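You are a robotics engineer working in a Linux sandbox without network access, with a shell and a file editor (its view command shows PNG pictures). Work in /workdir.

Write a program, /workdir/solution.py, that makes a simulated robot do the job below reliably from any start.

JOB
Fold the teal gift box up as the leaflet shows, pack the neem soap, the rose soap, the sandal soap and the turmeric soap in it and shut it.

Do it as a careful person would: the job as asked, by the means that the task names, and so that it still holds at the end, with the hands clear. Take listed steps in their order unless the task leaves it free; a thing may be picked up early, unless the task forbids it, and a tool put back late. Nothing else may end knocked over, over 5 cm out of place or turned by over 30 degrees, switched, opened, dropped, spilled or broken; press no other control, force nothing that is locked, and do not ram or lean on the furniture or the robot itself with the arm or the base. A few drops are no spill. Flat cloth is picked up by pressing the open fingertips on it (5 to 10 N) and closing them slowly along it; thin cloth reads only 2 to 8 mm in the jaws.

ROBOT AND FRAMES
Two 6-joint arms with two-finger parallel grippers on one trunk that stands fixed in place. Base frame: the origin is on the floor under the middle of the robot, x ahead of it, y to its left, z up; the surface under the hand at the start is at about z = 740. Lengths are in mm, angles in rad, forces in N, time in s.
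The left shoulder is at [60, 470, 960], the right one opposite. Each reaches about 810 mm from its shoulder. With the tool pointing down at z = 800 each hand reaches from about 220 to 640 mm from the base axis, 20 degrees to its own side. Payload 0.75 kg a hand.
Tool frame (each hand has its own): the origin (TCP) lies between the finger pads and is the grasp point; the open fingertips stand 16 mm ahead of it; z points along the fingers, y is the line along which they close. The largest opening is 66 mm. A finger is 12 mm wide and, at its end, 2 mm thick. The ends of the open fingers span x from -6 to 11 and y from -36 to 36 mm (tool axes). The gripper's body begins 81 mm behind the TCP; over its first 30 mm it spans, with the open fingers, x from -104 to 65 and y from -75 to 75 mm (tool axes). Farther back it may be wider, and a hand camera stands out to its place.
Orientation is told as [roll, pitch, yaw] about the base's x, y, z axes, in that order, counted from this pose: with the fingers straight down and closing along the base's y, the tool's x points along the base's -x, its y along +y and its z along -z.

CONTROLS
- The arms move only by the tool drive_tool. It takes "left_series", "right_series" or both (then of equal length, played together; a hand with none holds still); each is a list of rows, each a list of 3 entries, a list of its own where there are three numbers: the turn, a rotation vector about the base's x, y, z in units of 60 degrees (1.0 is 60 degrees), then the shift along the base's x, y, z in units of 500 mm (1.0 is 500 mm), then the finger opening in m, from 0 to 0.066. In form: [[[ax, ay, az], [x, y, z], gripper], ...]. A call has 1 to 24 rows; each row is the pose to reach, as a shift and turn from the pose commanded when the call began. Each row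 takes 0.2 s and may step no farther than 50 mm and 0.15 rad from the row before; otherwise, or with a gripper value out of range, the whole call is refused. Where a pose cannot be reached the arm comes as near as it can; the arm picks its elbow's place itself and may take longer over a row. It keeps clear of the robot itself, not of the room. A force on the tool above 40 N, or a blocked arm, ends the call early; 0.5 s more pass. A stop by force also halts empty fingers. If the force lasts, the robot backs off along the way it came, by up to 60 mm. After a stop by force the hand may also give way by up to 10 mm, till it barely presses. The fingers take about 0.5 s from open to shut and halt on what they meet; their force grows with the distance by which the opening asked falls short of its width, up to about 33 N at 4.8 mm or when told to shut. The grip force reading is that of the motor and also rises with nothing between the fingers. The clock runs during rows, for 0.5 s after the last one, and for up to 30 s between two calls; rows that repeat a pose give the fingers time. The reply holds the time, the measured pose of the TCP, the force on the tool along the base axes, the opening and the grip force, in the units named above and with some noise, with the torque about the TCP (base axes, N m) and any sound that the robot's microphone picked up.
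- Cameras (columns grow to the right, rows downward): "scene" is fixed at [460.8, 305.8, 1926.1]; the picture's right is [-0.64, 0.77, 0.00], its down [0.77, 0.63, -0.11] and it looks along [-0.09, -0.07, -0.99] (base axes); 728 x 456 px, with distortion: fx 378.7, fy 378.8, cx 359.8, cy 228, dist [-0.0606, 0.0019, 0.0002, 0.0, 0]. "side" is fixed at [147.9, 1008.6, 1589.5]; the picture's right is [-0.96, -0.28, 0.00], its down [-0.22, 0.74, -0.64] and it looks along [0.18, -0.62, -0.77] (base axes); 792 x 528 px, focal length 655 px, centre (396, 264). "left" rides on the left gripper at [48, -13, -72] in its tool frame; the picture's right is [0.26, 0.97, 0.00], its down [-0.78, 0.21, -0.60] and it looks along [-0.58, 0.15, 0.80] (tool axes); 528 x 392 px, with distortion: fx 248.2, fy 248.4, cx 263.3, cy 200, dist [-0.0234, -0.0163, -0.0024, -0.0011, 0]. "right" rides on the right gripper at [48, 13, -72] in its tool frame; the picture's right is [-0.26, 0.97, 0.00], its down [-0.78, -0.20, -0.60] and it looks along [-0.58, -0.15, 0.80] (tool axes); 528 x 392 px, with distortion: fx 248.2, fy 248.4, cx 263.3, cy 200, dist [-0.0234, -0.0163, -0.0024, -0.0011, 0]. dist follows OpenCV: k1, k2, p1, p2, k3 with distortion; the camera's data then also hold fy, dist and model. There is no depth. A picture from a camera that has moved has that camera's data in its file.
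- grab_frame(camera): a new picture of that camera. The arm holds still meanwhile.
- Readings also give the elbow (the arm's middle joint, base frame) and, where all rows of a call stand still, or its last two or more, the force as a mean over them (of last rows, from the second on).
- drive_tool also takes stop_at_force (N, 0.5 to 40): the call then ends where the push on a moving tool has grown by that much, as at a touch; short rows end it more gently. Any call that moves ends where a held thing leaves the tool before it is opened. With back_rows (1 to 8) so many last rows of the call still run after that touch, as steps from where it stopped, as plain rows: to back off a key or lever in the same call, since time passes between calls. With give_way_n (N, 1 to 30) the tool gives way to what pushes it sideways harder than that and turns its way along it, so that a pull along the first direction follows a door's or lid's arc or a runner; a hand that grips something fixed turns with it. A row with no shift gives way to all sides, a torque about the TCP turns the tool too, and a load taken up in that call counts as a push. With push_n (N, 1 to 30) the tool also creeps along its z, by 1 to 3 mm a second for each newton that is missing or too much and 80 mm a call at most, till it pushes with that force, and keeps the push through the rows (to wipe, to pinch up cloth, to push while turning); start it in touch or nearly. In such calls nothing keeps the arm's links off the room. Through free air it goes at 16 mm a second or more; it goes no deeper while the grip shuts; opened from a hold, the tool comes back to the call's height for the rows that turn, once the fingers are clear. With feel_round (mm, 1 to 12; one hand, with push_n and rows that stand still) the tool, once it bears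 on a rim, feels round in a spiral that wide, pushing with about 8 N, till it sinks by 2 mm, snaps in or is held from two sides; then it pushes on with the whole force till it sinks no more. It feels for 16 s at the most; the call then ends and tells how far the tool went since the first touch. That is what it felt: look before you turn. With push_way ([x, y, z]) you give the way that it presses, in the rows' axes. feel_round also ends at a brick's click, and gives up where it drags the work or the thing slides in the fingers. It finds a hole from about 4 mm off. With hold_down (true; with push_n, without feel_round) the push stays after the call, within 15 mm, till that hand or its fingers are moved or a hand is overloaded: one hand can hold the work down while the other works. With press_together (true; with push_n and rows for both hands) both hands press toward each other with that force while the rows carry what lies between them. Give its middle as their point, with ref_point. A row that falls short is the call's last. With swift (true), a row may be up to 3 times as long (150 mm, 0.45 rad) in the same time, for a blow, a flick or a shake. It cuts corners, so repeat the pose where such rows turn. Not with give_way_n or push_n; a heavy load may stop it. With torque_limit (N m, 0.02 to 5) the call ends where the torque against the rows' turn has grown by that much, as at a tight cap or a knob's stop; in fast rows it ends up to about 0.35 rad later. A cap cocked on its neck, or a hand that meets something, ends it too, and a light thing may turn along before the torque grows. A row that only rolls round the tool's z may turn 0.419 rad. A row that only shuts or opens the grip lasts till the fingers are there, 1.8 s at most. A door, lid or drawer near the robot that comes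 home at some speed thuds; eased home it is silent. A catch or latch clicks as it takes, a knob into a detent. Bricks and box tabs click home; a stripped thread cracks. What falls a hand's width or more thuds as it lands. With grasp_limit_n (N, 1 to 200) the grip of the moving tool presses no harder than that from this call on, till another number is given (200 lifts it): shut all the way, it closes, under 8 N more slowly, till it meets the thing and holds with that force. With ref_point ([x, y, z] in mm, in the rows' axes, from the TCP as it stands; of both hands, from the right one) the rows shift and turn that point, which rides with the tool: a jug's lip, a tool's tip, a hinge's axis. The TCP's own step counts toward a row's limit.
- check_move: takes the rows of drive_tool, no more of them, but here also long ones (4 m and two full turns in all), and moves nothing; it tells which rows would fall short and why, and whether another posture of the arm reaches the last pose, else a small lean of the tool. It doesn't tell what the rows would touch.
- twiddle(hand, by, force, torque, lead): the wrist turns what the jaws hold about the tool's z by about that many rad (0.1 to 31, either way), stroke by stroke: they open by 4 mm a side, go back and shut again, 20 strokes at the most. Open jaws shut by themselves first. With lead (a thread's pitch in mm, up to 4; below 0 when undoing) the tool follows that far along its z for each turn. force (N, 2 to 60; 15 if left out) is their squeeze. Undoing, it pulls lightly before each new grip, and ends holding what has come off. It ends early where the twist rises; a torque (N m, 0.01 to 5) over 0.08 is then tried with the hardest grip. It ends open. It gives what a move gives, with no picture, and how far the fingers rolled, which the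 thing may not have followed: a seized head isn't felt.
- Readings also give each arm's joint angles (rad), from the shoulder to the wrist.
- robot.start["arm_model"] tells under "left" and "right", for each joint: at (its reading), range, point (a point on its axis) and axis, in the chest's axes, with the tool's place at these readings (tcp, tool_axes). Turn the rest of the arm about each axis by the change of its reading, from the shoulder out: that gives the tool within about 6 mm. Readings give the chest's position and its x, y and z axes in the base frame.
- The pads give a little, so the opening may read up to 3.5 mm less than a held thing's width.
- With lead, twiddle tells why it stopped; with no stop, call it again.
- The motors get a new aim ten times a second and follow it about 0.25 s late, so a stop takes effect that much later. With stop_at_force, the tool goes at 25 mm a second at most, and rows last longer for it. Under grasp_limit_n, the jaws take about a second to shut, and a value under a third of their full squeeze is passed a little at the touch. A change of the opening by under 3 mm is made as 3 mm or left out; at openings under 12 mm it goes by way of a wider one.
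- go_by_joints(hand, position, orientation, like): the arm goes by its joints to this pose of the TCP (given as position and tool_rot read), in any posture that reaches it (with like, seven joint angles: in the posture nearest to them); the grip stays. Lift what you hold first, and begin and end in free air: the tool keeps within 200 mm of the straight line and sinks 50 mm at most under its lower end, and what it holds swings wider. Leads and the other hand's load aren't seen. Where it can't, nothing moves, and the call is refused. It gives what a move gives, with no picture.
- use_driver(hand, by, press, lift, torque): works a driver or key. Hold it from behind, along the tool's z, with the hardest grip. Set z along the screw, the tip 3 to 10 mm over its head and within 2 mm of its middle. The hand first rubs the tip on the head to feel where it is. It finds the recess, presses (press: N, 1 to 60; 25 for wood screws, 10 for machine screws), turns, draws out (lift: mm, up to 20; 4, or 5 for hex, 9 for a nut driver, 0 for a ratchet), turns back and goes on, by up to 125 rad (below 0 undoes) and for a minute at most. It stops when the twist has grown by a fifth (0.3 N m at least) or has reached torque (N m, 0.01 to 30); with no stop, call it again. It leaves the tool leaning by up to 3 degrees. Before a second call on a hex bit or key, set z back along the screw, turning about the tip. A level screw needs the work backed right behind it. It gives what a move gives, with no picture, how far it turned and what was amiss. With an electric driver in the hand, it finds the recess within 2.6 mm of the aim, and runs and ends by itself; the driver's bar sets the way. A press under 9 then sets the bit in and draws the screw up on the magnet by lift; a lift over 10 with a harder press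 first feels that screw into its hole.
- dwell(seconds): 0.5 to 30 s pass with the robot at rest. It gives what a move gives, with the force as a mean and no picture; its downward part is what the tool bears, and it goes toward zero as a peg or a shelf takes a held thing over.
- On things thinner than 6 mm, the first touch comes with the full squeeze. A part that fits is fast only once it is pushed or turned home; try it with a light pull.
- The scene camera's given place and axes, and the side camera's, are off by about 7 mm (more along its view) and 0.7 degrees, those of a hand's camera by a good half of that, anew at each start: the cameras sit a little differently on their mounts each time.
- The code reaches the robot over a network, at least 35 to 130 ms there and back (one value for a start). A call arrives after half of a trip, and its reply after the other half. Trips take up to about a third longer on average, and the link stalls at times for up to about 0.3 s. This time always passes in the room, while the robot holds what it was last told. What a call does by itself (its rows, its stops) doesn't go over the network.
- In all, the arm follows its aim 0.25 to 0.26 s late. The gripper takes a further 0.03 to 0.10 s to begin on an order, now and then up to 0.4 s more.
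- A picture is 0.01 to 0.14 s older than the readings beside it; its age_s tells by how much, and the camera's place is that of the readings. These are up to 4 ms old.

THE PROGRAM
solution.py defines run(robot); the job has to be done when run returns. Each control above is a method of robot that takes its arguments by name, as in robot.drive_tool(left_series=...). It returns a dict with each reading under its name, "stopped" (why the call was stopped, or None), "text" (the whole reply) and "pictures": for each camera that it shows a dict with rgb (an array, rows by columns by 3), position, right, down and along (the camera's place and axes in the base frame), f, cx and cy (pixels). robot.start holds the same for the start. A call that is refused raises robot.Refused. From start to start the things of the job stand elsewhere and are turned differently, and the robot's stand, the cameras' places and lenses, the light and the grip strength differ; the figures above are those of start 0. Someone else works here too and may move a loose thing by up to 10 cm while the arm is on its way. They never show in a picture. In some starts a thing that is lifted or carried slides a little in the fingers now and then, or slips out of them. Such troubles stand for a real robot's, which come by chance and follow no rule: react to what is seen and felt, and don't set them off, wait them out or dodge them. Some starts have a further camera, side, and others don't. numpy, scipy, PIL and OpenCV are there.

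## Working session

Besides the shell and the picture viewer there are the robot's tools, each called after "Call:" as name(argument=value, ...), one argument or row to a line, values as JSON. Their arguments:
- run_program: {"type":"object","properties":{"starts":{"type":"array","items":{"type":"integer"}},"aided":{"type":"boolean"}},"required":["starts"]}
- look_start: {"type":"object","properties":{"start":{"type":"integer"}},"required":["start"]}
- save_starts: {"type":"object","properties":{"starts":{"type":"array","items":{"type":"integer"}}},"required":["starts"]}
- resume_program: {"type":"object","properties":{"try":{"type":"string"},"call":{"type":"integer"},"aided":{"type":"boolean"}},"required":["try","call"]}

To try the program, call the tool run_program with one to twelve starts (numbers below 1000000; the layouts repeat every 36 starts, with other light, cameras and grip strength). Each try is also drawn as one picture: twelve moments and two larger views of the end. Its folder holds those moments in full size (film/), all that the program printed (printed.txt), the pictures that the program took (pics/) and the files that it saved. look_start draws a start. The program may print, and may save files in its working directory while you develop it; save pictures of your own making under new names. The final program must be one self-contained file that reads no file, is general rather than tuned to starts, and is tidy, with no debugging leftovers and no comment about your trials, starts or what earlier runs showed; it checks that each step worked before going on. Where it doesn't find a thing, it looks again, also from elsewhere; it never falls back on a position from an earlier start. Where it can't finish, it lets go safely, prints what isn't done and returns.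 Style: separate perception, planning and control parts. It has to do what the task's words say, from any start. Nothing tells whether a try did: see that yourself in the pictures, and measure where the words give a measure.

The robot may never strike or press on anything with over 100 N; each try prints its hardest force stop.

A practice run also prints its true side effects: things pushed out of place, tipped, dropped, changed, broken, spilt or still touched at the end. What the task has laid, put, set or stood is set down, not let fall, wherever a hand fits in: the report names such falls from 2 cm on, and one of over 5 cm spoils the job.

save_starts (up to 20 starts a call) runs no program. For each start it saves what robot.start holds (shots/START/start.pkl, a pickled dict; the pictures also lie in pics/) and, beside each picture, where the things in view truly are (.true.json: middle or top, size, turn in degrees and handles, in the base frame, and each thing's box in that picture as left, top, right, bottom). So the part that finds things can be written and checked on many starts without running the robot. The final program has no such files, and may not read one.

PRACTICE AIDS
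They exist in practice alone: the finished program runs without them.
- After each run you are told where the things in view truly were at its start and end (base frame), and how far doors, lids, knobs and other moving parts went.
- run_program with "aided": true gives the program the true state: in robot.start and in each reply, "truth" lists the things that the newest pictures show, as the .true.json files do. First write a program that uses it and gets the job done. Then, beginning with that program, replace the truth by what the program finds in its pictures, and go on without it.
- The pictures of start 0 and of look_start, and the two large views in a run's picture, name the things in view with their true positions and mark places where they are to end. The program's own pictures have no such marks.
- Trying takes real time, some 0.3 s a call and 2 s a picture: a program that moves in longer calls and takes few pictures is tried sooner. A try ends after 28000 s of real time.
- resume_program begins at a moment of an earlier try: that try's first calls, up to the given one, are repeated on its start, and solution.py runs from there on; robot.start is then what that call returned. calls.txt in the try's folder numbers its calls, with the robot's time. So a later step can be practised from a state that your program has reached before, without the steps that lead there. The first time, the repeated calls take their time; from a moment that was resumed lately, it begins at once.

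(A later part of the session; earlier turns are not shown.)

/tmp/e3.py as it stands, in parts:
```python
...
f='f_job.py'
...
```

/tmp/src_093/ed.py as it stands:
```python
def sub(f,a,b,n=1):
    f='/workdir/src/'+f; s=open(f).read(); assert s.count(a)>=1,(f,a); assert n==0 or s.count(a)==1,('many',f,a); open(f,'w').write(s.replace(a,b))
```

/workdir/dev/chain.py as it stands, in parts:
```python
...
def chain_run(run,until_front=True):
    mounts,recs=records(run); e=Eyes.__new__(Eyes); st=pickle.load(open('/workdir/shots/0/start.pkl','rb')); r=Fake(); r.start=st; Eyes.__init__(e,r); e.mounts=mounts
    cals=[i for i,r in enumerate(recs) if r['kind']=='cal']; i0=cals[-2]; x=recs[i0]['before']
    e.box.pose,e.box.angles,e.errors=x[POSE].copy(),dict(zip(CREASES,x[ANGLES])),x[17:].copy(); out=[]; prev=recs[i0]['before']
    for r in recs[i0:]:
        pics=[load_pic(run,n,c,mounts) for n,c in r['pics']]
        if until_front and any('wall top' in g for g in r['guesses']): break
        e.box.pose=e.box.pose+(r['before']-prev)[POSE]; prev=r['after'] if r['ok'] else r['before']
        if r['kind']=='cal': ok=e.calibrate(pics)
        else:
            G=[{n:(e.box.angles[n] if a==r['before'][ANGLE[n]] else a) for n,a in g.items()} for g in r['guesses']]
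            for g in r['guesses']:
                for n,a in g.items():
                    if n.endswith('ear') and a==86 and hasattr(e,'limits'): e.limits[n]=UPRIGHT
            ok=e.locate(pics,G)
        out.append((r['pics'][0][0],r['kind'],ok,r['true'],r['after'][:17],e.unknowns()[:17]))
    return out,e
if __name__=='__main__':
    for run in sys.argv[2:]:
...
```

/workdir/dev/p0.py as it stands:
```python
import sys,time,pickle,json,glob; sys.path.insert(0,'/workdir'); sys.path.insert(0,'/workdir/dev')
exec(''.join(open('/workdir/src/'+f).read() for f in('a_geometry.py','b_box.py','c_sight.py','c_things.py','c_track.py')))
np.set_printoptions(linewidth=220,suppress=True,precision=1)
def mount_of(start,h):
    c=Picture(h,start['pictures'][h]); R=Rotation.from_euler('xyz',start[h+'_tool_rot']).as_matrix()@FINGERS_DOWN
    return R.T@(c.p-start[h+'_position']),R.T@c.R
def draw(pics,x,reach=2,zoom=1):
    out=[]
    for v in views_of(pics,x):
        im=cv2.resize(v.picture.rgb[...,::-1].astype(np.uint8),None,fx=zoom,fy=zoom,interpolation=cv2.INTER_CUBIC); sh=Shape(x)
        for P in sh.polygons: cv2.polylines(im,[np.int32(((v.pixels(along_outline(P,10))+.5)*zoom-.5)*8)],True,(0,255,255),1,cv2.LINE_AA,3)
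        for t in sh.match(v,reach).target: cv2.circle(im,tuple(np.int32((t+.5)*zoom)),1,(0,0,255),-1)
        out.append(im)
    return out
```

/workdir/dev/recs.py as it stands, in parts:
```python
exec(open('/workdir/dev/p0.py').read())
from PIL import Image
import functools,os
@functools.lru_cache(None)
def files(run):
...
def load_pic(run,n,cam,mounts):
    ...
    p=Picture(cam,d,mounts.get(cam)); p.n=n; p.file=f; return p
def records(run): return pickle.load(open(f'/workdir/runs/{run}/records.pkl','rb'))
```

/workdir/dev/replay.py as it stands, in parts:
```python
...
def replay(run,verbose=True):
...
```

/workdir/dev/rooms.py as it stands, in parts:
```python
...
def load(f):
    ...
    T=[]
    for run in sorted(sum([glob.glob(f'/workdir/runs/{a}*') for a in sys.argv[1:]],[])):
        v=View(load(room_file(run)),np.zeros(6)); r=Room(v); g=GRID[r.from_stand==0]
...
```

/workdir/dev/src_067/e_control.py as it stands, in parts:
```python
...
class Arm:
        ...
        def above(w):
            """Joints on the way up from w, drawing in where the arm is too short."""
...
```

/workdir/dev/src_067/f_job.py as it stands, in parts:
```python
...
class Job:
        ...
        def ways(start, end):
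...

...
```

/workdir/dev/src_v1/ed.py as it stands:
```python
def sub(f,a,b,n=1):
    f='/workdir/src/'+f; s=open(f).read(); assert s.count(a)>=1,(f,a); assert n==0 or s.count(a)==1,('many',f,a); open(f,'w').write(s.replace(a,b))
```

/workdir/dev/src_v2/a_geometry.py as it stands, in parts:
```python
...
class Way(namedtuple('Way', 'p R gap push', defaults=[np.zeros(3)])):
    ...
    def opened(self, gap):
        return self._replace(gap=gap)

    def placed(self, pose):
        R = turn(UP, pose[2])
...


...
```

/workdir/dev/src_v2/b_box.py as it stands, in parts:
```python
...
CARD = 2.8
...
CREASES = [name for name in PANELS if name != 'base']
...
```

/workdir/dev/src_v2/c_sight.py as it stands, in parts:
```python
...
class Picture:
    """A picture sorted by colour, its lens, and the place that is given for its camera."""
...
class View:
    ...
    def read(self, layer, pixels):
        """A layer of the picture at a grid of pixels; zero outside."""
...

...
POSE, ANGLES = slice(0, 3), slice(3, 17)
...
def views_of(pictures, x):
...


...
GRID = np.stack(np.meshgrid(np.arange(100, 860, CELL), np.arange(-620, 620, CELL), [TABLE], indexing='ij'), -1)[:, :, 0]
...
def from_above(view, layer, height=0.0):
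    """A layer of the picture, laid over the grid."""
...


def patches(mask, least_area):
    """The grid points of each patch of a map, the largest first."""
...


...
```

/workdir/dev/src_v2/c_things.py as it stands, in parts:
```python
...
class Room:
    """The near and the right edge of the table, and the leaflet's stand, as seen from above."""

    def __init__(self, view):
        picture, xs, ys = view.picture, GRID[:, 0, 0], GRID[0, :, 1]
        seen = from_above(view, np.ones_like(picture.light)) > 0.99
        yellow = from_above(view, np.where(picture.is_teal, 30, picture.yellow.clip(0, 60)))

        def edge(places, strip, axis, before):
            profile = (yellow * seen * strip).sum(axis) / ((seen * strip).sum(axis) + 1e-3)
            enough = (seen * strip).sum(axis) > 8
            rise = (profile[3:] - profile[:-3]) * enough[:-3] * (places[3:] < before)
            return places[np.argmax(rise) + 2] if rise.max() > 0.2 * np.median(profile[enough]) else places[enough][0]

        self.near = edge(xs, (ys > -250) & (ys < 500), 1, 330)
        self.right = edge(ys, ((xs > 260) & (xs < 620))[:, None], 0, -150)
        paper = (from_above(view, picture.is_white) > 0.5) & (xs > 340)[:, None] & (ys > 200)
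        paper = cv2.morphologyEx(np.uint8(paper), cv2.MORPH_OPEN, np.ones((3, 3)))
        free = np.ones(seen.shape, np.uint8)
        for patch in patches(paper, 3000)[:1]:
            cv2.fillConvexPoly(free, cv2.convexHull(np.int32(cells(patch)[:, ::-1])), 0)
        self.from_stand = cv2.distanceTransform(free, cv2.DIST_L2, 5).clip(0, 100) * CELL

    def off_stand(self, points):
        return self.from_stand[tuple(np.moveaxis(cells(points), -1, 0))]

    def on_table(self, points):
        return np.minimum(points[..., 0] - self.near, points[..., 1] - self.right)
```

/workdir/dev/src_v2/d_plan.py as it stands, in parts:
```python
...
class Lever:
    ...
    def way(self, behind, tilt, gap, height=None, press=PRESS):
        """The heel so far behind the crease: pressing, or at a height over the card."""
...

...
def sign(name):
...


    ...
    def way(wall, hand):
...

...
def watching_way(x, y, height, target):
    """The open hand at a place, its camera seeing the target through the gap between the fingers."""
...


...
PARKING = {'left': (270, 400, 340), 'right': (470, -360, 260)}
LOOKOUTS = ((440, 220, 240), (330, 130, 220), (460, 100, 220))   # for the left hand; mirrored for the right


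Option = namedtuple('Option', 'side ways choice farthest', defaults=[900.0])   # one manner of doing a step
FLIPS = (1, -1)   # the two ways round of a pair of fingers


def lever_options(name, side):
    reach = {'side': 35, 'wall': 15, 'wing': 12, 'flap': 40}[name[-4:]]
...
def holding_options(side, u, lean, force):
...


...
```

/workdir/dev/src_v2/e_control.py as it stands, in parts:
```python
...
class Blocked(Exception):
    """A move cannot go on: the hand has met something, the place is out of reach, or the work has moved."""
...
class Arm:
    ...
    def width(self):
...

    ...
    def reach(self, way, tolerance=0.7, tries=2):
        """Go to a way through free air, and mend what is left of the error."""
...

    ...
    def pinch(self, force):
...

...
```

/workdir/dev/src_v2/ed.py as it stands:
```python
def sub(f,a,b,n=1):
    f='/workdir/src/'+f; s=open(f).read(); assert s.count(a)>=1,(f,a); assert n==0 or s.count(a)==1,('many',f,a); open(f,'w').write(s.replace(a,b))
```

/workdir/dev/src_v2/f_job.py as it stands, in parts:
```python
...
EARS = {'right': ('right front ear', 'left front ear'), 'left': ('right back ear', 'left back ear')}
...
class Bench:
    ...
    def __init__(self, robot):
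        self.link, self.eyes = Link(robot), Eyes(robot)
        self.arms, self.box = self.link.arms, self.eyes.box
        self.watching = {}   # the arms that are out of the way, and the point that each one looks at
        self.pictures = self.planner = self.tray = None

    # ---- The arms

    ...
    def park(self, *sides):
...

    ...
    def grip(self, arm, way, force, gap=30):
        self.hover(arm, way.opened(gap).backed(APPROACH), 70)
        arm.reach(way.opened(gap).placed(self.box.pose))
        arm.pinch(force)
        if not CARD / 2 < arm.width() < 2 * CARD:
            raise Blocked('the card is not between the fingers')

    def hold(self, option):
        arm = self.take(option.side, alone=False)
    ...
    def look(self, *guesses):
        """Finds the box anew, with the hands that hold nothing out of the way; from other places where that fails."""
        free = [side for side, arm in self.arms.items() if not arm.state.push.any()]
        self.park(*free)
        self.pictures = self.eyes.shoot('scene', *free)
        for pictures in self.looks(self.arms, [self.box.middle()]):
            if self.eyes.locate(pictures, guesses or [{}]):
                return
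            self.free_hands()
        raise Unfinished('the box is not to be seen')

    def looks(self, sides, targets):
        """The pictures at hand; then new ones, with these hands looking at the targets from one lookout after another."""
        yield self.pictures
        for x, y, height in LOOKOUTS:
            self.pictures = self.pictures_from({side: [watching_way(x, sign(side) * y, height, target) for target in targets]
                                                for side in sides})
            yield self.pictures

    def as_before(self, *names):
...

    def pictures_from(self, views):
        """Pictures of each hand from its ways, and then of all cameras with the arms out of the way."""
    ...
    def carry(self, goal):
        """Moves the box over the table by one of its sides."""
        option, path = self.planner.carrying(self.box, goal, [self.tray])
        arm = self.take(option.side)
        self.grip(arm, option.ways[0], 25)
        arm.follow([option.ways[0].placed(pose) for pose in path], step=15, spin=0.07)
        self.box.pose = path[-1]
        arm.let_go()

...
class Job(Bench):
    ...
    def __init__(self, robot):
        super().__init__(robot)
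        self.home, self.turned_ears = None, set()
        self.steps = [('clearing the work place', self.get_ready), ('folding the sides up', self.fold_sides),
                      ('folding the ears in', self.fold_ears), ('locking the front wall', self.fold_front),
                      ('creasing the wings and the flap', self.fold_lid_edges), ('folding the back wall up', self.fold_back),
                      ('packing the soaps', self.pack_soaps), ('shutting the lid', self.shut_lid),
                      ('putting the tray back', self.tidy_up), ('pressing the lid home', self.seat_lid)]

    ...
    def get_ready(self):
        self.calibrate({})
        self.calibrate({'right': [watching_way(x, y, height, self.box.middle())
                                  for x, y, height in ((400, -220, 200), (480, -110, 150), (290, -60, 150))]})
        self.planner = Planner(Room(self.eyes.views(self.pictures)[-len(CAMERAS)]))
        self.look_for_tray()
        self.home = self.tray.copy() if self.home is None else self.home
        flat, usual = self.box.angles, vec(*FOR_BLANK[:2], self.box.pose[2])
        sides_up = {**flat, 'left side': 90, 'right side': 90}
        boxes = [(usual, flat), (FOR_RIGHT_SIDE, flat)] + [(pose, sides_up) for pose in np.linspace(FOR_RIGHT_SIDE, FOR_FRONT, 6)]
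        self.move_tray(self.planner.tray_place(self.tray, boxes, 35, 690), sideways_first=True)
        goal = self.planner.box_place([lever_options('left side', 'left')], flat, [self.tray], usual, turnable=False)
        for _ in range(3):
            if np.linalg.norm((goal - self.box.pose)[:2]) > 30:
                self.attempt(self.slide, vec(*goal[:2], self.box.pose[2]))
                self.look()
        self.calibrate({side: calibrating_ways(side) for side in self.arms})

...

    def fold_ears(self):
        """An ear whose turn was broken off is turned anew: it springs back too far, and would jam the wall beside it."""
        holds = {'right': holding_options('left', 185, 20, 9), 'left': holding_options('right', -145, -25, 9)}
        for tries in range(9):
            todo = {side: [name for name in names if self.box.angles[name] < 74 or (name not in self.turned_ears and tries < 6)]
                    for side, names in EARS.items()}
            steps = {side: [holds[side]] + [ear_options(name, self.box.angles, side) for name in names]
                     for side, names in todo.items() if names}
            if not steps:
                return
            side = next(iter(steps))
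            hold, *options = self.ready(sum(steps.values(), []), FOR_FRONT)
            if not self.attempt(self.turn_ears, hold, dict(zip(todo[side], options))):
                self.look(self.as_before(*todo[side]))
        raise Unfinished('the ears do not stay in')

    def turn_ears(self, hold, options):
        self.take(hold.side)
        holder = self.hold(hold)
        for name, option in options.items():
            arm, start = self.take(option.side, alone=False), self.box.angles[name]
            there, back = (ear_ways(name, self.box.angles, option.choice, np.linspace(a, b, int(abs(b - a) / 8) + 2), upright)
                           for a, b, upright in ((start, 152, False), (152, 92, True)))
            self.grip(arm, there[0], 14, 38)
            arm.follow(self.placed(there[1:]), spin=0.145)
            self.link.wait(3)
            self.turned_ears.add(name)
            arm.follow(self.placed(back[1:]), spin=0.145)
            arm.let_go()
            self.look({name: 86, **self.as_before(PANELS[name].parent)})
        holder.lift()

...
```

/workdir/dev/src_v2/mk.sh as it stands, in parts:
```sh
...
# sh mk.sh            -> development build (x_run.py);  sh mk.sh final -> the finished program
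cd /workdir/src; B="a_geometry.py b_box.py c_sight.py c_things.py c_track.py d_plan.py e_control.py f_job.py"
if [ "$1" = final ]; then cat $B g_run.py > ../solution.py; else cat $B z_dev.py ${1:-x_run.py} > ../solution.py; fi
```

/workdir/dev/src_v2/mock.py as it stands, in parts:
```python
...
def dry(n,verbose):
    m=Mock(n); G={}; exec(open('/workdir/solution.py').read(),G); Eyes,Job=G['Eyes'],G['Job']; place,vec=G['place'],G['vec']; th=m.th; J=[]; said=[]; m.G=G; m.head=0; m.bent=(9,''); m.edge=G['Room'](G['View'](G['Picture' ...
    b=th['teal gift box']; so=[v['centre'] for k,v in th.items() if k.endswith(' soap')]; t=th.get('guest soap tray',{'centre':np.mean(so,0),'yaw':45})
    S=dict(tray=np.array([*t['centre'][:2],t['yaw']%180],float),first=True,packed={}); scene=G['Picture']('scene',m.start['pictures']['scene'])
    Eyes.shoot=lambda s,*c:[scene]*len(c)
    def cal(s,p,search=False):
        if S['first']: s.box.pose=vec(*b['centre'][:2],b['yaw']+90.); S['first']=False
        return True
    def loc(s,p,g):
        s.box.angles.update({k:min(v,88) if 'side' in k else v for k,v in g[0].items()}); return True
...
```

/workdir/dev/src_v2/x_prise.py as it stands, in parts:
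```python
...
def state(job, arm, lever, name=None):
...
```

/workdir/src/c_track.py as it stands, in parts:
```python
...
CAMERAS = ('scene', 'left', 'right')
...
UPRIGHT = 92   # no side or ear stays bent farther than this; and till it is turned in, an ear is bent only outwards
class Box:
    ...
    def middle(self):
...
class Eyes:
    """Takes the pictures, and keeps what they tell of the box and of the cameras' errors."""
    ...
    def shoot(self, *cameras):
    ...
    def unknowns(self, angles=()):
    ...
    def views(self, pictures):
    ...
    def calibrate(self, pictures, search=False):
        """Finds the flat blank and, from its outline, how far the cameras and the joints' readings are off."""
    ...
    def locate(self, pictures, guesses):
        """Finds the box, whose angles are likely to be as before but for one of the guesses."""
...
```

```bash
cd /workdir; python3 dev/replay.py 110_start1041 | tail -16; cat > /tmp/allround.py <<'E'
exec(open('/workdir/dev/recs.py').read())
import copy
mounts,out=pickle.load(open('/tmp/replay.pkl','rb')); x=out[-1][3]; run='113_start1041'
fs=sorted([f for f in glob.glob(f'/workdir/runs/{run}/pics/*.png')],key=lambda f:int(os.path.basename(f).split('_')[0]))
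def L(f):
    cam=os.path.basename(f).split('_')[1][:-4]; d=json.load(open(f[:-4]+'.json')); d['rgb']=np.array(Image.open(f).convert('RGB')); return Picture(cam,d,mounts.get(cam))
fs=[f for f in fs if int(os.path.basename(f).split('_')[0])>=364]; print([os.path.basename(f) for f in fs])
P=[L(f) for f in fs]
st=pickle.load(open('/workdir/shots/1041/start.pkl','rb')); r=type('R',(),dict(start=st))
for name,pics in (('parking',P[2:5]),('l1',P[0:5]),('l2',P[5:10]),('l3',P[10:15]),('all',P[0:2]+P[5:7]+P[10:15])):
    for ls in(87,70):
        e=Eyes(r); e.box.pose,e.box.angles,e.errors=x[POSE].copy(),dict(zip(CREASES,x[ANGLES])),x[17:].copy(); e.box.angles['left side']=ls
        e.worked={n for n in CREASES if 'side' in n or 'ear' in n}; t=time.time()
        ok=e.locate(pics,[{n:e.box.angles[n] for n in e.worked}]); print(name,ls,ok,e.box.pose,{''.join(w[0] for w in n.split()):round(a) for n,a in e.box.angles.items() if abs(a)>2},round(time.time()-t,1))
E
python3 /tmp/allround.py
```

```text
128 True stroke [346.3  71.1   5.1] {'ls': 21}
142 True stroke [346.2  71.5   5.1] {'ls': 42}
157 True stroke [349.2  54.7   5.1] {'ls': 67}
167 True  [349.1  54.5   5.1] {'ls': 57}
182 True stroke [355.1  39.4   7. ] {'ls': 76}
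194 True  [369.9 -54.9  29.7] {'ls': 74}
209 True stroke [369.1 -51.9  29.6] {'ls': 74, 'rs': 3}
223 True stroke [368.2 -48.9  29. ] {'ls': 75, 'rs': 3}
236 True stroke [368.2 -49.1  29.3] {'ls': 75, 'rs': 3}
252 True stroke [363.2 -30.3  27.6] {'ls': 76, 'rs': 73}
267 True stroke [362.5 -26.4  28. ] {'ls': 75, 'rs': 85, 'rfe': -10, 'rbe': -9}
276 True  [370.3 -40.5  28.2] {'ls': 66, 'rs': 85, 'rfe': -10, 'rbe': -9}
286 True  [370.  -39.7  28.1] {'ls': 65, 'rs': 85, 'rfe': -10, 'rbe': -9}
296 True  [369.8 -39.9  28.2] {'ls': 60, 'rs': 85, 'rfe': -10, 'rbe': -9}
306 True  [369.1 -39.7  28.4] {'ls': 59, 'rs': 85, 'rfe': -10, 'rbe': -9}
316 True  [368.1 -38.4  28.6] {'ls': 59, 'rs': 85, 'rfe': -10, 'rbe': -9}
['364_left.png', '368_right.png', '371_scene.png', '372_left.png', '373_right.png', '376_left.png', '380_right.png', '383_scene.png', '384_left.png', '385_right.png', '388_left.png', '392_right.png', '395_scene.png', '396_left.png', '397_right.png', '400_left.png', '404_right.png', '407_scene.png', '408_left.png', '409_right.png']
parking 87 True [368.3 -38.8  28.6] {'ls': 60, 'rs': 85, 'rfe': -10, 'rbe': -9} 1.6
parking 70 True [368.3 -38.7  28.6] {'ls': 61, 'lfe': 2, 'rs': 85, 'rfe': -10, 'rbe': -9} 1.1
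l1 87 True [368.4 -38.8  28.6] {'ls': 60, 'lfe': 2, 'lbe': -2, 'rs': 86, 'rfe': -10, 'rbe': -10} 1.6
l1 70 True [368.3 -38.8  28.6] {'ls': 60, 'lbe': -2, 'rs': 86, 'rfe': -10, 'rbe': -10} 1.5
l2 87 True [368.  -38.8  28.6] {'ls': 60, 'rs': 85, 'rfe': -11, 'rbe': -10} 1.7
l2 70 True [368.  -38.8  28.6] {'ls': 61, 'rs': 85, 'rfe': -11, 'rbe': -10} 1.8
l3 87 True [368.3 -38.7  28.7] {'ls': 61, 'rs': 86, 'rfe': -10, 'rbe': -10} 1.6
l3 70 True [368.4 -38.8  28.8] {'ls': 60, 'rs': 86, 'rfe': -10, 'rbe': -10} 1.4
all 87 True [368.4 -38.9  28.7] {'ls': 60, 'rs': 86, 'rfe': -10, 'rbe': -10} 2.4
all 70 True [368.4 -38.9  28.7] {'ls': 60, 'rs': 86, 'rfe': -10, 'rbe': -10} 2.3
```

```bash
cd /workdir; head -30 src/a_geometry.py; cd src; python3 - <<'E'
exec(open('ed.py').read())
sub('f_job.py',"""        self.pictures = self.planner = self.tray = None
""","""        self.pictures = self.planner = self.tray = None
        self.is_in_doubt = False   # of the box's shape: the next look is taken from all round
""")
sub('f_job.py',"""        if not CARD / 2 < arm.width() < 2 * CARD:
            raise Blocked('the card is not between the fingers')
""","""        if not CARD / 2 < arm.width() < 2 * CARD:
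            raise Blocked('the card is not between the fingers')
        self.is_in_doubt = False
""")
sub('f_job.py',"""        arm.reach(way.opened(gap).placed(self.box.pose))
        arm.pinch(force)
""","""        self.is_in_doubt = True
        arm.reach(way.opened(gap).placed(self.box.pose))
        arm.pinch(force)
""")
sub('f_job.py',"""        free = [side for side, arm in self.arms.items() if not arm.state.push.any()]
        self.park(*free)
        self.pictures = self.eyes.shoot('scene', *free)
        for pictures in self.looks(self.arms, [self.box.middle()]):
""","""        free = [side for side, arm in self.arms.items() if not arm.state.push.any()]
        self.park(*free)
        if self.is_in_doubt:   # a panel that is seen edge-on is easily misjudged
            self.is_in_doubt, guesses = False, [*guesses, self.as_before(*self.eyes.worked)]
            self.pictures = self.pictures_from(lookout_ways(self.arms, LOOKOUTS, [self.box.middle()]))
        else:
            self.pictures = self.eyes.shoot('scene', *free)
        for pictures in self.looks(self.arms, [self.box.middle()]):
""")
sub('f_job.py',"""        for x, y, height in LOOKOUTS:
            self.pictures = self.pictures_from({side: [watching_way(x, sign(side) * y, height, target) for target in targets]
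                                                for side in sides})
""","""        for lookout in LOOKOUTS:
            self.pictures = self.pictures_from(lookout_ways(sides, [lookout], targets))
""")
sub('d_plan.py',"""   # for the left hand; mirrored for the right

""","""   # for the left hand; mirrored for the right


def lookout_ways(sides, lookouts, targets):
    return {side: [watching_way(x, sign(side) * y, height, target) for x, y, height in lookouts for target in targets]
            for side in sides}

""")
sub('f_job.py',"self.grip(arm, option.ways[0], 25)","self.grip(arm, option.ways[0], 25, 46)")
sub('f_job.py',"self.grip(arm, there[0], 14, 38)\n","self.grip(arm, there[0], 14, 46)\n            self.eyes.limits[name] = UPRIGHT\n")
sub('f_job.py',"self.turned_ears.add(name)","self.ear_turns[name] += 1")
sub('f_job.py',"self.home, self.turned_ears = None, set()","self.home, self.ear_turns = None, Counter()")
sub('f_job.py','''    def fold_ears(self):
        """An ear whose turn was broken off is turned anew: it springs back too far, and would jam the wall beside it."""
        holds = {'right': holding_options('left', 185, 20, 9), 'left': holding_options('right', -145, -25, 9)}
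        for tries in range(9):
            todo = {side: [name for name in names if self.box.angles[name] < 74 or (name not in self.turned_ears and tries < 6)]
                    for side, names in EARS.items()}
''','''    def ear_is_in(self, name, tries):
        """An ear whose turn was broken off springs back too far, and would jam the wall beside it."""
        turns = self.ear_turns[name]
        return self.box.angles[name] > (74 if turns < 2 else 62) and (turns > 0 or tries > 7)

    def fold_ears(self):
        holds = {'right': holding_options('left', 185, 20, 9), 'left': holding_options('right', -145, -25, 9)}
        for tries in range(12):
            if not all(self.ear_is_in(name, tries) for name in self.ear_turns):
                self.is_in_doubt = True
                self.look()
            todo = {side: [name for name in names if not self.ear_is_in(name, tries)] for side, names in EARS.items()}
''')
E
grep -n "import" a_geometry.py
```

```text
"""Fold the teal gift box as the leaflet shows, pack the four soaps in it and shut it.

Parts: geometry, the model of the box, perception, planning, arm control, and the job itself.
Lengths are in mm, forces in N, joint angles in rad, all other angles in degrees.
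"""
from collections import namedtuple
from contextlib import suppress
from functools import partial

import cv2
import numpy as np
from scipy.spatial.transform import Rotation


class Unfinished(Exception):
    """A step cannot be done."""


# ======================================================================================
# Geometry
# ======================================================================================

X, Y, UP = np.eye(3)
TABLE = 740.0


def vec(*values):
    return np.array(values, float)


6:from collections import namedtuple
7:from contextlib import suppress
8:from functools import partial
10:import cv2
11:import numpy as np
12:from scipy.spatial.transform import Rotation
```

```bash
cd /workdir; sed -i 's/^from collections import namedtuple/from collections import Counter, namedtuple/' src/a_geometry.py
cat > dev/rooms2.py <<'E'
# caches the second calibration (pictures + errors) of runs, for work on Room
exec(open('/workdir/dev/recs.py').read())
def second_cal(run):
    f=f'/tmp/cal2_{run}.pkl'
    if not os.path.exists(f):
        if os.path.exists(f'/workdir/runs/{run}/records.pkl'):
            m,recs=records(run); r=[r for r in recs if r['kind']=='cal' and len(r['pics'])==6][0]; pickle.dump((m,r['pics'],r['after']),open(f,'wb'))
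        else:
            F=files(run); ns=sorted(F); cam=lambda n:os.path.basename(F[n]).split('_')[1][:-4]
            st=pickle.load(open('/workdir/shots/0/start.pkl','rb')); e=Eyes(type('R',(),dict(start=st)))
            P=[load_pic(run,n,cam(n),e.mounts) for n in ns[:9]]; assert [p.camera for p in P]==[*CAMERAS,'right','right','right',*CAMERAS],run
            e.calibrate(P[:3],True); e.calibrate(P[-3:]); e.calibrate(P[3:]); pickle.dump((e.mounts,[(p.n,p.camera) for p in P[3:]],e.unknowns()),open(f,'wb'))
    m,pics,x=pickle.load(open(f,'rb')); return views_of([load_pic(run,n,c,m) for n,c in pics],x),x
if __name__=='__main__':
    for run in sorted(os.path.basename(r) for a in sys.argv[1:] for r in glob.glob(f'/workdir/runs/{a}*')):
        try: second_cal(run)
        except Exception as e: print(run,repr(e)[:80])
E
(python3 dev/rooms2.py 110 104 096 103 & python3 dev/rooms2.py 109 105 106 093 095; wait); ls /tmp/cal2_* | wc -l
python3 - <<'E'
exec(open('/workdir/dev/rooms2.py').read().split("if __name__")[0])
V,x=second_cal('110_start1043')
T=[cv2.resize(v.picture.rgb[...,::-1].astype(np.uint8),(528,392)) for v in V]
cv2.imwrite('/tmp/m.png',np.vstack([np.hstack(T[:3]),np.hstack(T[3:])])); print([v.p for v in V])
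E
```

```text
095_start11 IndexError('list index out of range')
88
[array([ 394.7, -270.4, 1009.4]), array([ 492.1, -160.1,  965.8]), array([270.9, -96.3, 960.7]), array([ 560. ,  935. , 1529.1]), array([ 248.3,  419.7, 1163.9]), array([ 469. , -413.5, 1068.4])]
```

View /tmp/m.png

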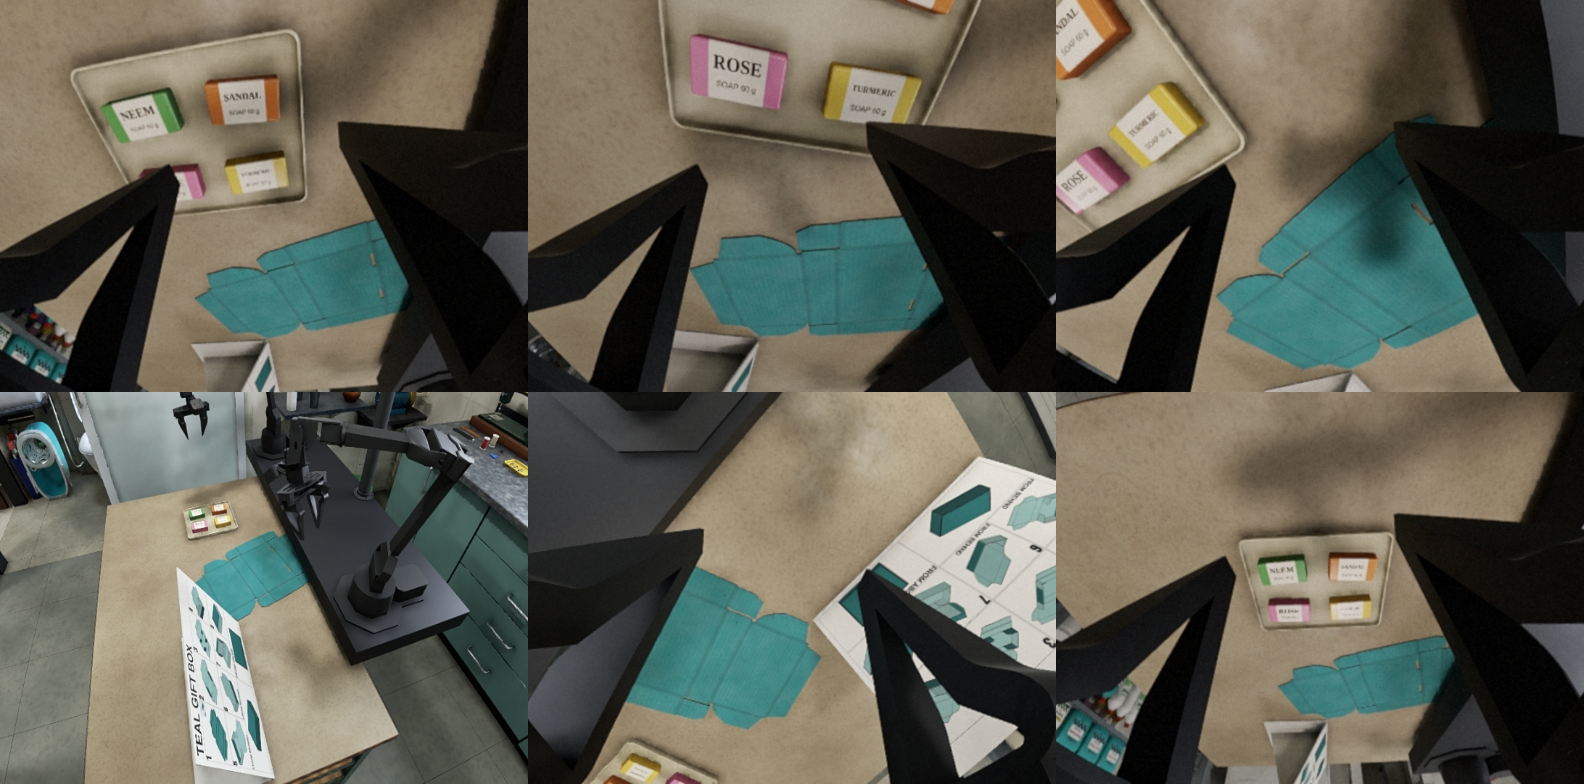

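```bash
cd /workdir; cd src; python3 - <<'E'
exec(open('ed.py').read())
sub('c_things.py','''    """The near and the right edge of the table, and the leaflet's stand, as seen from above."""

    def __init__(self, view):
''','''    """The near and the right edge of the table, and the leaflet's stand, as seen from above.
    The stand also hides some bare table from the scene camera; the hands' cameras tell which."""

    def __init__(self, views):
        view = next(view for view in views if view.picture.camera == 'scene')
''')
sub('c_things.py',"""        paper = (from_above(view, picture.is_white) > 0.5) & (xs > 340)[:, None] & (ys > 200)
""","""        bare = np.any([from_above(other, other.picture.is_table) > 0.99 for other in views if other is not view], 0)
        paper = (from_above(view, picture.is_white) > 0.5) & ~bare & (xs > 340)[:, None] & (ys > 200)
""")
sub('f_job.py',"Room(self.eyes.views(self.pictures)[-len(CAMERAS)])","Room(self.eyes.views(self.pictures))")
sub('mock.py',"G['Room'](G['View'](G['Picture']('scene',m.start['pictures']['scene']),np.zeros(6)))","G['Room']([G['View'](G['Picture']('scene',m.start['pictures']['scene']),np.zeros(6))])")
E
cd ..; cat > dev/rooms3.py <<'E'
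exec(open('/workdir/dev/rooms2.py').read().split("if __name__")[0])
def tile(V,x,name):
    v=V[3]; new,old=Room(V),Room([v])
    im=np.dstack([from_above(v,v.picture.rgb[...,c]) for c in(2,1,0)]).astype(np.uint8)
    for room,col in((old,(255,0,0)),(new,(0,0,255))):
        cs,_=cv2.findContours(np.uint8(room.from_stand==0),cv2.RETR_LIST,cv2.CHAIN_APPROX_NONE); cv2.drawContours(im,cs,-1,col,1)
    im=np.ascontiguousarray(im[::-1,::-1][:,:170]); im=cv2.resize(im,(255,285)); cv2.putText(im,name,(3,14),0,0.5,(0,255,0),2)
    g0,g1=GRID[old.from_stand==0],GRID[new.from_stand==0]; f=lambda g:(int(g[:,0].min()),int(g[:,1].min()),int(g[:,1].max())) if len(g) else None
    return im,(f(g0),f(g1),new.right+800)
T=[]
for run in sorted(os.path.basename(r) for a in sys.argv[1:] for r in glob.glob(f'/workdir/runs/{a}*')):
    if not os.path.exists(f'/tmp/cal2_{run}.pkl'): continue
    V,x=second_cal(run); im,s=tile(V,x,run[4:]); T.append(im); print(run,*s)
cols=8; T=T+[np.zeros_like(T[0])]*(-len(T)%cols); cv2.imwrite('/tmp/m.png',np.vstack([np.hstack(T[i:i+cols]) for i in range(0,len(T),cols)]))
E
python3 dev/rooms3.py 104 109 110
```

```text
104_start1008 (456, 388, 616) (464, 392, 616) 416.0
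104_start1009 (472, 424, 616) (476, 424, 616) 424.0
104_start1010 (644, 508, 616) (560, 548, 616) 480.0
104_start1011 (584, 456, 616) (584, 460, 616) 476.0
104_start1012 (548, 368, 616) (584, 368, 484) 372.0
104_start1013 (468, 324, 616) (468, 372, 616) 372.0
104_start1014 (432, 464, 616) (476, 484, 556) 472.0
104_start1015 (516, 364, 616) (536, 368, 496) 372.0
104_start1016 (436, 412, 616) (440, 416, 616) 424.0
104_start1017 (344, 304, 616) (484, 308, 616) 316.0
104_start1018 (596, 300, 616) (596, 304, 472) 328.0
104_start1019 (432, 360, 616) (432, 412, 616) 424.0
109_start1020 (496, 340, 616) (504, 360, 516) 376.0
109_start1021 (460, 464, 616) (464, 468, 616) 472.0
109_start1022 (532, 400, 616) (536, 412, 616) 420.0
109_start1023 (484, 356, 616) (512, 360, 452) 372.0
109_start1024 (436, 428, 616) (440, 464, 616) 468.0
109_start1025 (496, 300, 616) (548, 308, 448) 316.0
109_start1026 (428, 404, 616) (428, 408, 520) 420.0
109_start1027 (428, 320, 616) (512, 376, 472) 372.0
109_start1028 (428, 404, 616) (468, 416, 564) 424.0
109_start1029 (532, 356, 616) (536, 364, 616) 368.0
109_start1030 (524, 384, 616) (524, 412, 616) 420.0
109_start1031 (528, 452, 616) (560, 456, 564) 472.0
110_start1032 (480, 348, 616) (484, 356, 616) 372.0
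110_start1033 (564, 312, 616) (564, 312, 616) 324.0
110_start1034 (496, 360, 616) (496, 364, 616) 376.0
110_start1035 (476, 412, 616) (484, 412, 616) 428.0
110_start1036 (488, 356, 616) (492, 364, 616) 372.0
110_start1037 (496, 412, 616) (500, 416, 616) 428.0
110_start1038 (524, 348, 616) (528, 352, 616) 364.0
110_start1039 (424, 420, 616) (424, 420, 616) 424.0
110_start1040 (428, 444, 616) (564, 444, 616) 420.0
110_start1041 (524, 496, 616) (556, 512, 616) 520.0
110_start1042 (448, 356, 616) (452, 360, 616) 376.0
110_start1043 (464, 204, 616) (472, 360, 616) 376.0
```

View /tmp/m.png

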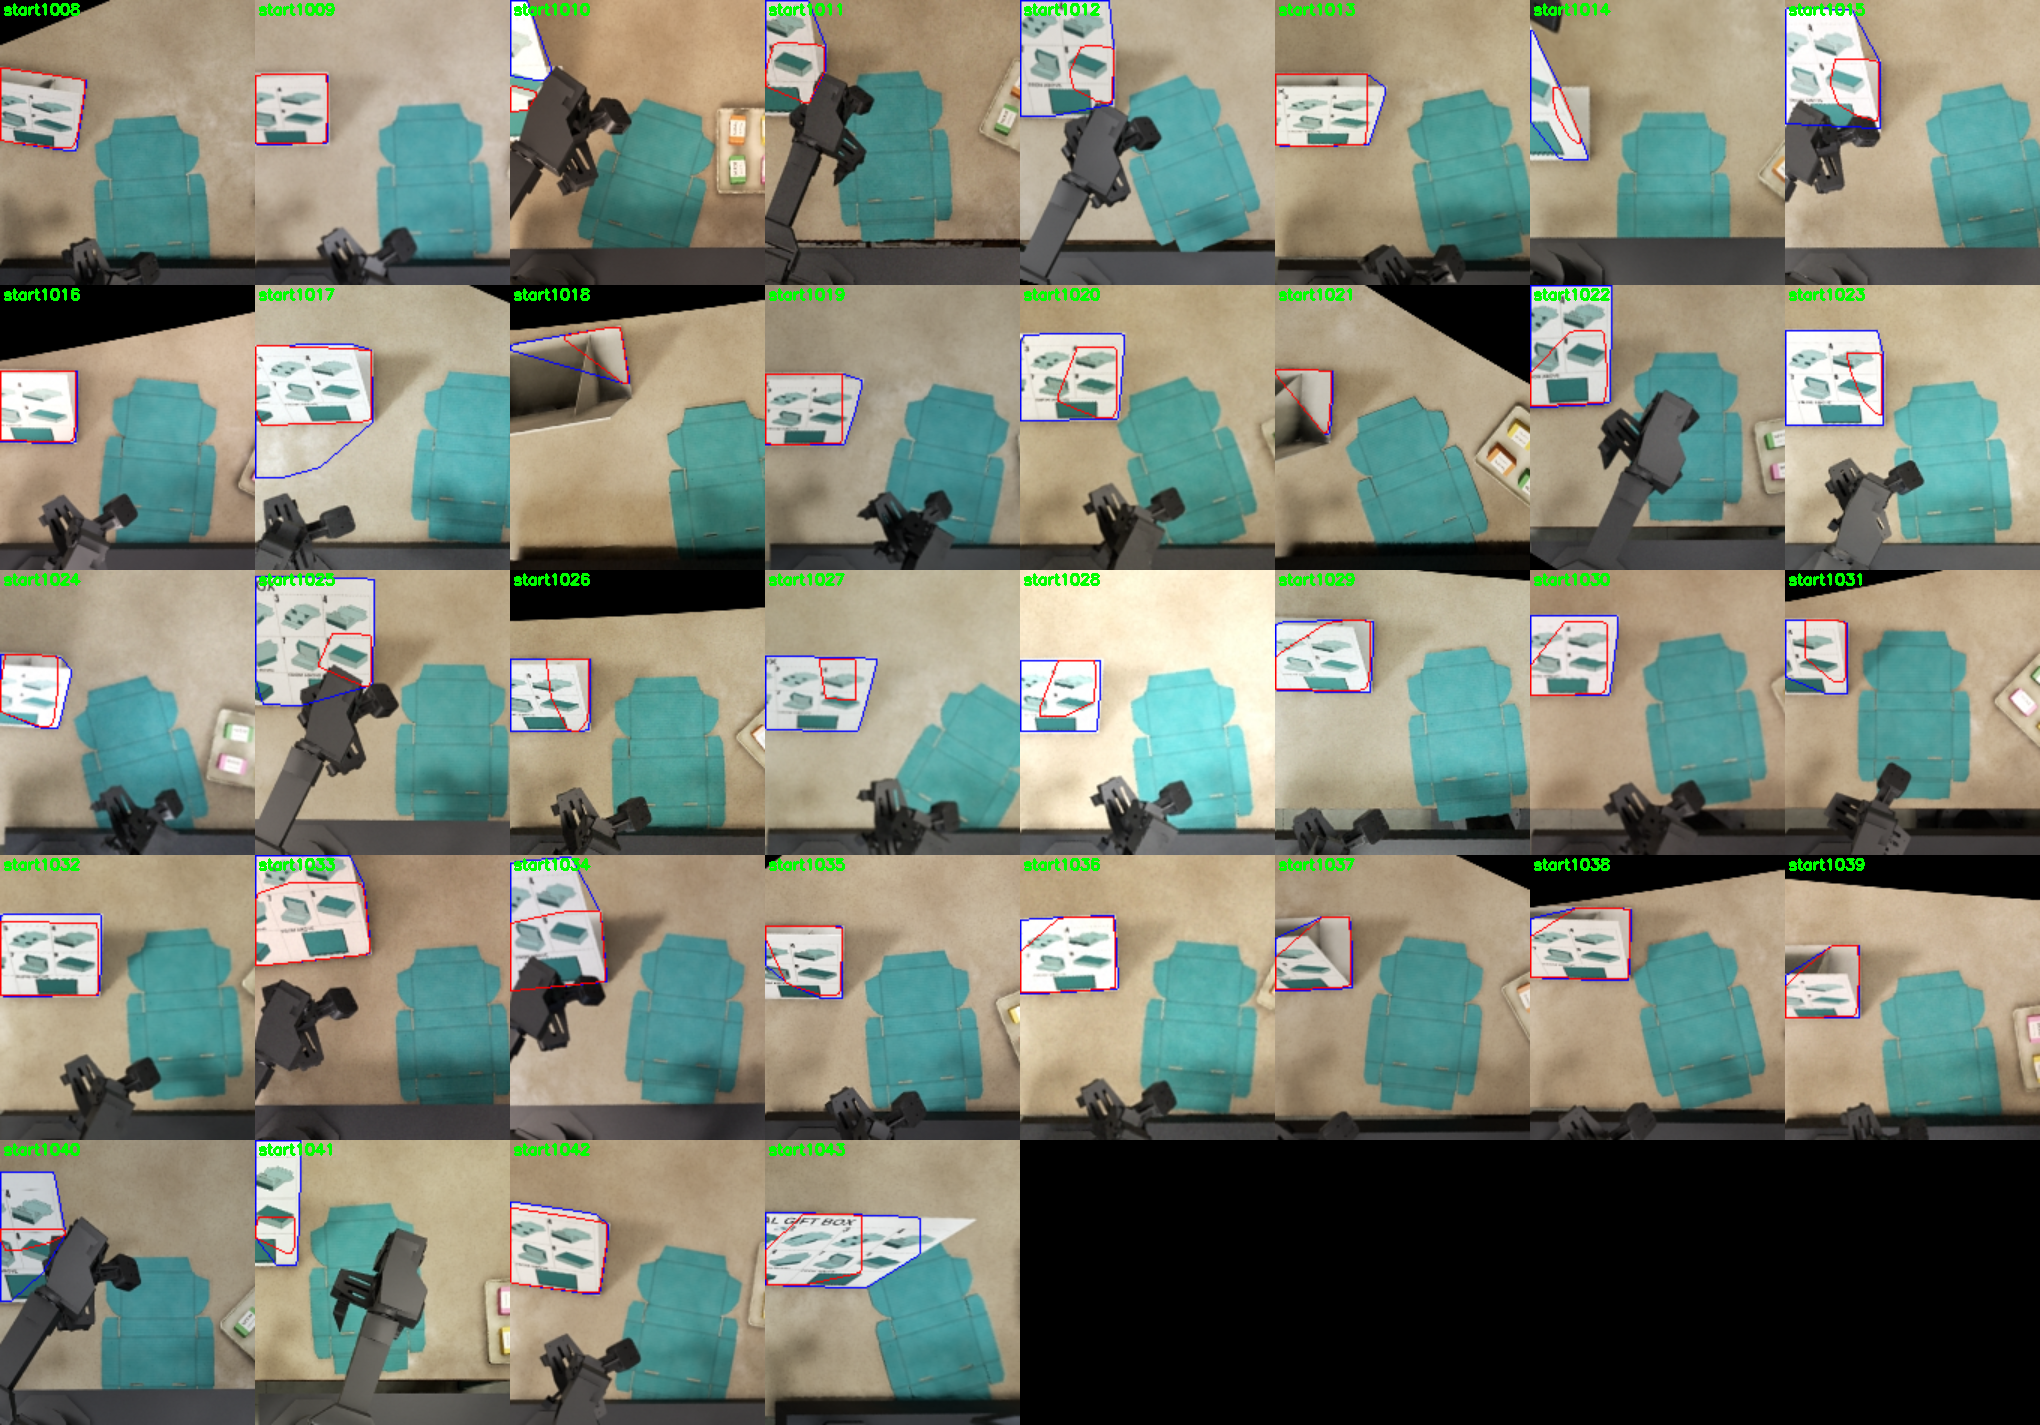

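```bash
cd /workdir; cd src; python3 - <<'E'
exec(open('ed.py').read())
sub('c_things.py',"The stand also hides some bare table from the scene camera; the hands' cameras tell which.","Beside its right end the stand may hide bare table from the scene camera; the right hand's camera tells how much.")
sub('c_things.py',"""        bare = np.any([from_above(other, other.picture.is_table) > 0.99 for other in views if other is not view], 0)
        paper = (from_above(view, picture.is_white) > 0.5) & ~bare & (xs > 340)[:, None] & (ys > 200)
        paper = cv2.morphologyEx(np.uint8(paper), cv2.MORPH_OPEN, np.ones((3, 3)))
        free = np.ones(seen.shape, np.uint8)
""","""        paper = (from_above(view, picture.is_white) > 0.5) & (xs > 340)[:, None] & (ys > 200)
        bare = np.any([from_above(other, other.picture.is_table) > 0.99 for other in views if other.picture.camera == 'right'], 0)
        paper, standing = (cv2.morphologyEx(np.uint8(mask), cv2.MORPH_OPEN, np.ones((3, 3))) for mask in (paper, paper & ~bare))
        for patch in patches(standing, 3000)[:1]:
            paper[:, ys < patch[:, 1].min() - 8] = 0
        free = np.ones(seen.shape, np.uint8)
""")
E
cd ..; python3 dev/rooms3.py 093 095 096 103 105 106 | awk '{print $1,$3,$6,$8}' | paste - - - ; python3 dev/rooms3.py 104 109 110 | awk '{print $1,$3,$6,$8}' | paste - - -
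```

```text
093_start1 384, 416, 424.0	093_start11 336, 404, 424.0	093_start12 328, 340, 372.0
093_start13 None  	093_start15 324, 340, 364.0	093_start17 260, 304, 316.0
093_start2 472, 472, 476.0	093_start4 368, 380, 376.0	093_start6 464, 464, 472.0
093_start8 412, 412, 428.0	096_start14 404, 404, 424.0	096_start18 344, 400, 420.0
096_start20 408, 408, 424.0	096_start21 340, 344, 368.0	096_start23 448, 448, 464.0
096_start24 348, 508, 368.0	096_start25 312, 312, 324.0	096_start26 364, 364, 380.0
096_start27 412, 412, 428.0	096_start3 448, 448, 468.0	096_start5 372, 372, 372.0
096_start9 304, 304, 320.0	103_start28 328, 352, 368.0	103_start29 408, 412, 428.0
103_start31 412, 412, 416.0	103_start32 460, 460, 420.0	103_start34 348, 352, 376.0
103_start35 356, 356, 376.0	103_start43 364, 364, 376.0	103_start46 304, 304, 328.0
103_start47 412, 412, 428.0	103_start54 404, 404, 416.0	103_start55 372, 372, 376.0
103_start61 304, 304, 320.0	105_start120 332, 348, 368.0	105_start121 464, 464, 472.0
105_start124 432, 452, 468.0	105_start125 272, 292, 316.0	105_start126 392, 404, 420.0
105_start128 412, 412, 424.0	106_start122 412, 412, 420.0	106_start123 344, 344, 364.0
106_start127 368, 368, 368.0	106_start129 360, 360, 372.0	106_start130 412, 412, 424.0
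106_start131 444, 448, 460.0	106_start132 300, 344, 364.0	106_start133 308, 308, 324.0
106_start134 332, 356, 380.0	106_start135 412, 412, 424.0	106_start138 352, 352, 372.0
106_start141 452, 504, 520.0		
104_start1008 388, 388, 416.0	104_start1009 424, 424, 424.0	104_start1010 508, 540, 480.0
104_start1011 456, 456, 476.0	104_start1012 368, 368, 372.0	104_start1013 324, 364, 372.0
104_start1014 464, 476, 472.0	104_start1015 364, 364, 372.0	104_start1016 412, 412, 424.0
104_start1017 304, 304, 316.0	104_start1018 300, 300, 328.0	104_start1019 360, 404, 424.0
109_start1020 340, 352, 376.0	109_start1021 464, 464, 472.0	109_start1022 400, 404, 420.0
109_start1023 356, 356, 372.0	109_start1024 428, 456, 468.0	109_start1025 300, 300, 316.0
109_start1026 404, 404, 420.0	109_start1027 320, 368, 372.0	109_start1028 404, 408, 424.0
109_start1029 356, 356, 368.0	109_start1030 384, 404, 420.0	109_start1031 452, 452, 472.0
110_start1032 348, 348, 372.0	110_start1033 312, 312, 324.0	110_start1034 360, 360, 376.0
110_start1035 412, 412, 428.0	110_start1036 356, 356, 372.0	110_start1037 412, 412, 428.0
110_start1038 348, 348, 364.0	110_start1039 420, 420, 424.0	110_start1040 444, 444, 420.0
110_start1041 496, 504, 520.0	110_start1042 356, 356, 376.0	110_start1043 204, 352, 376.0
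```

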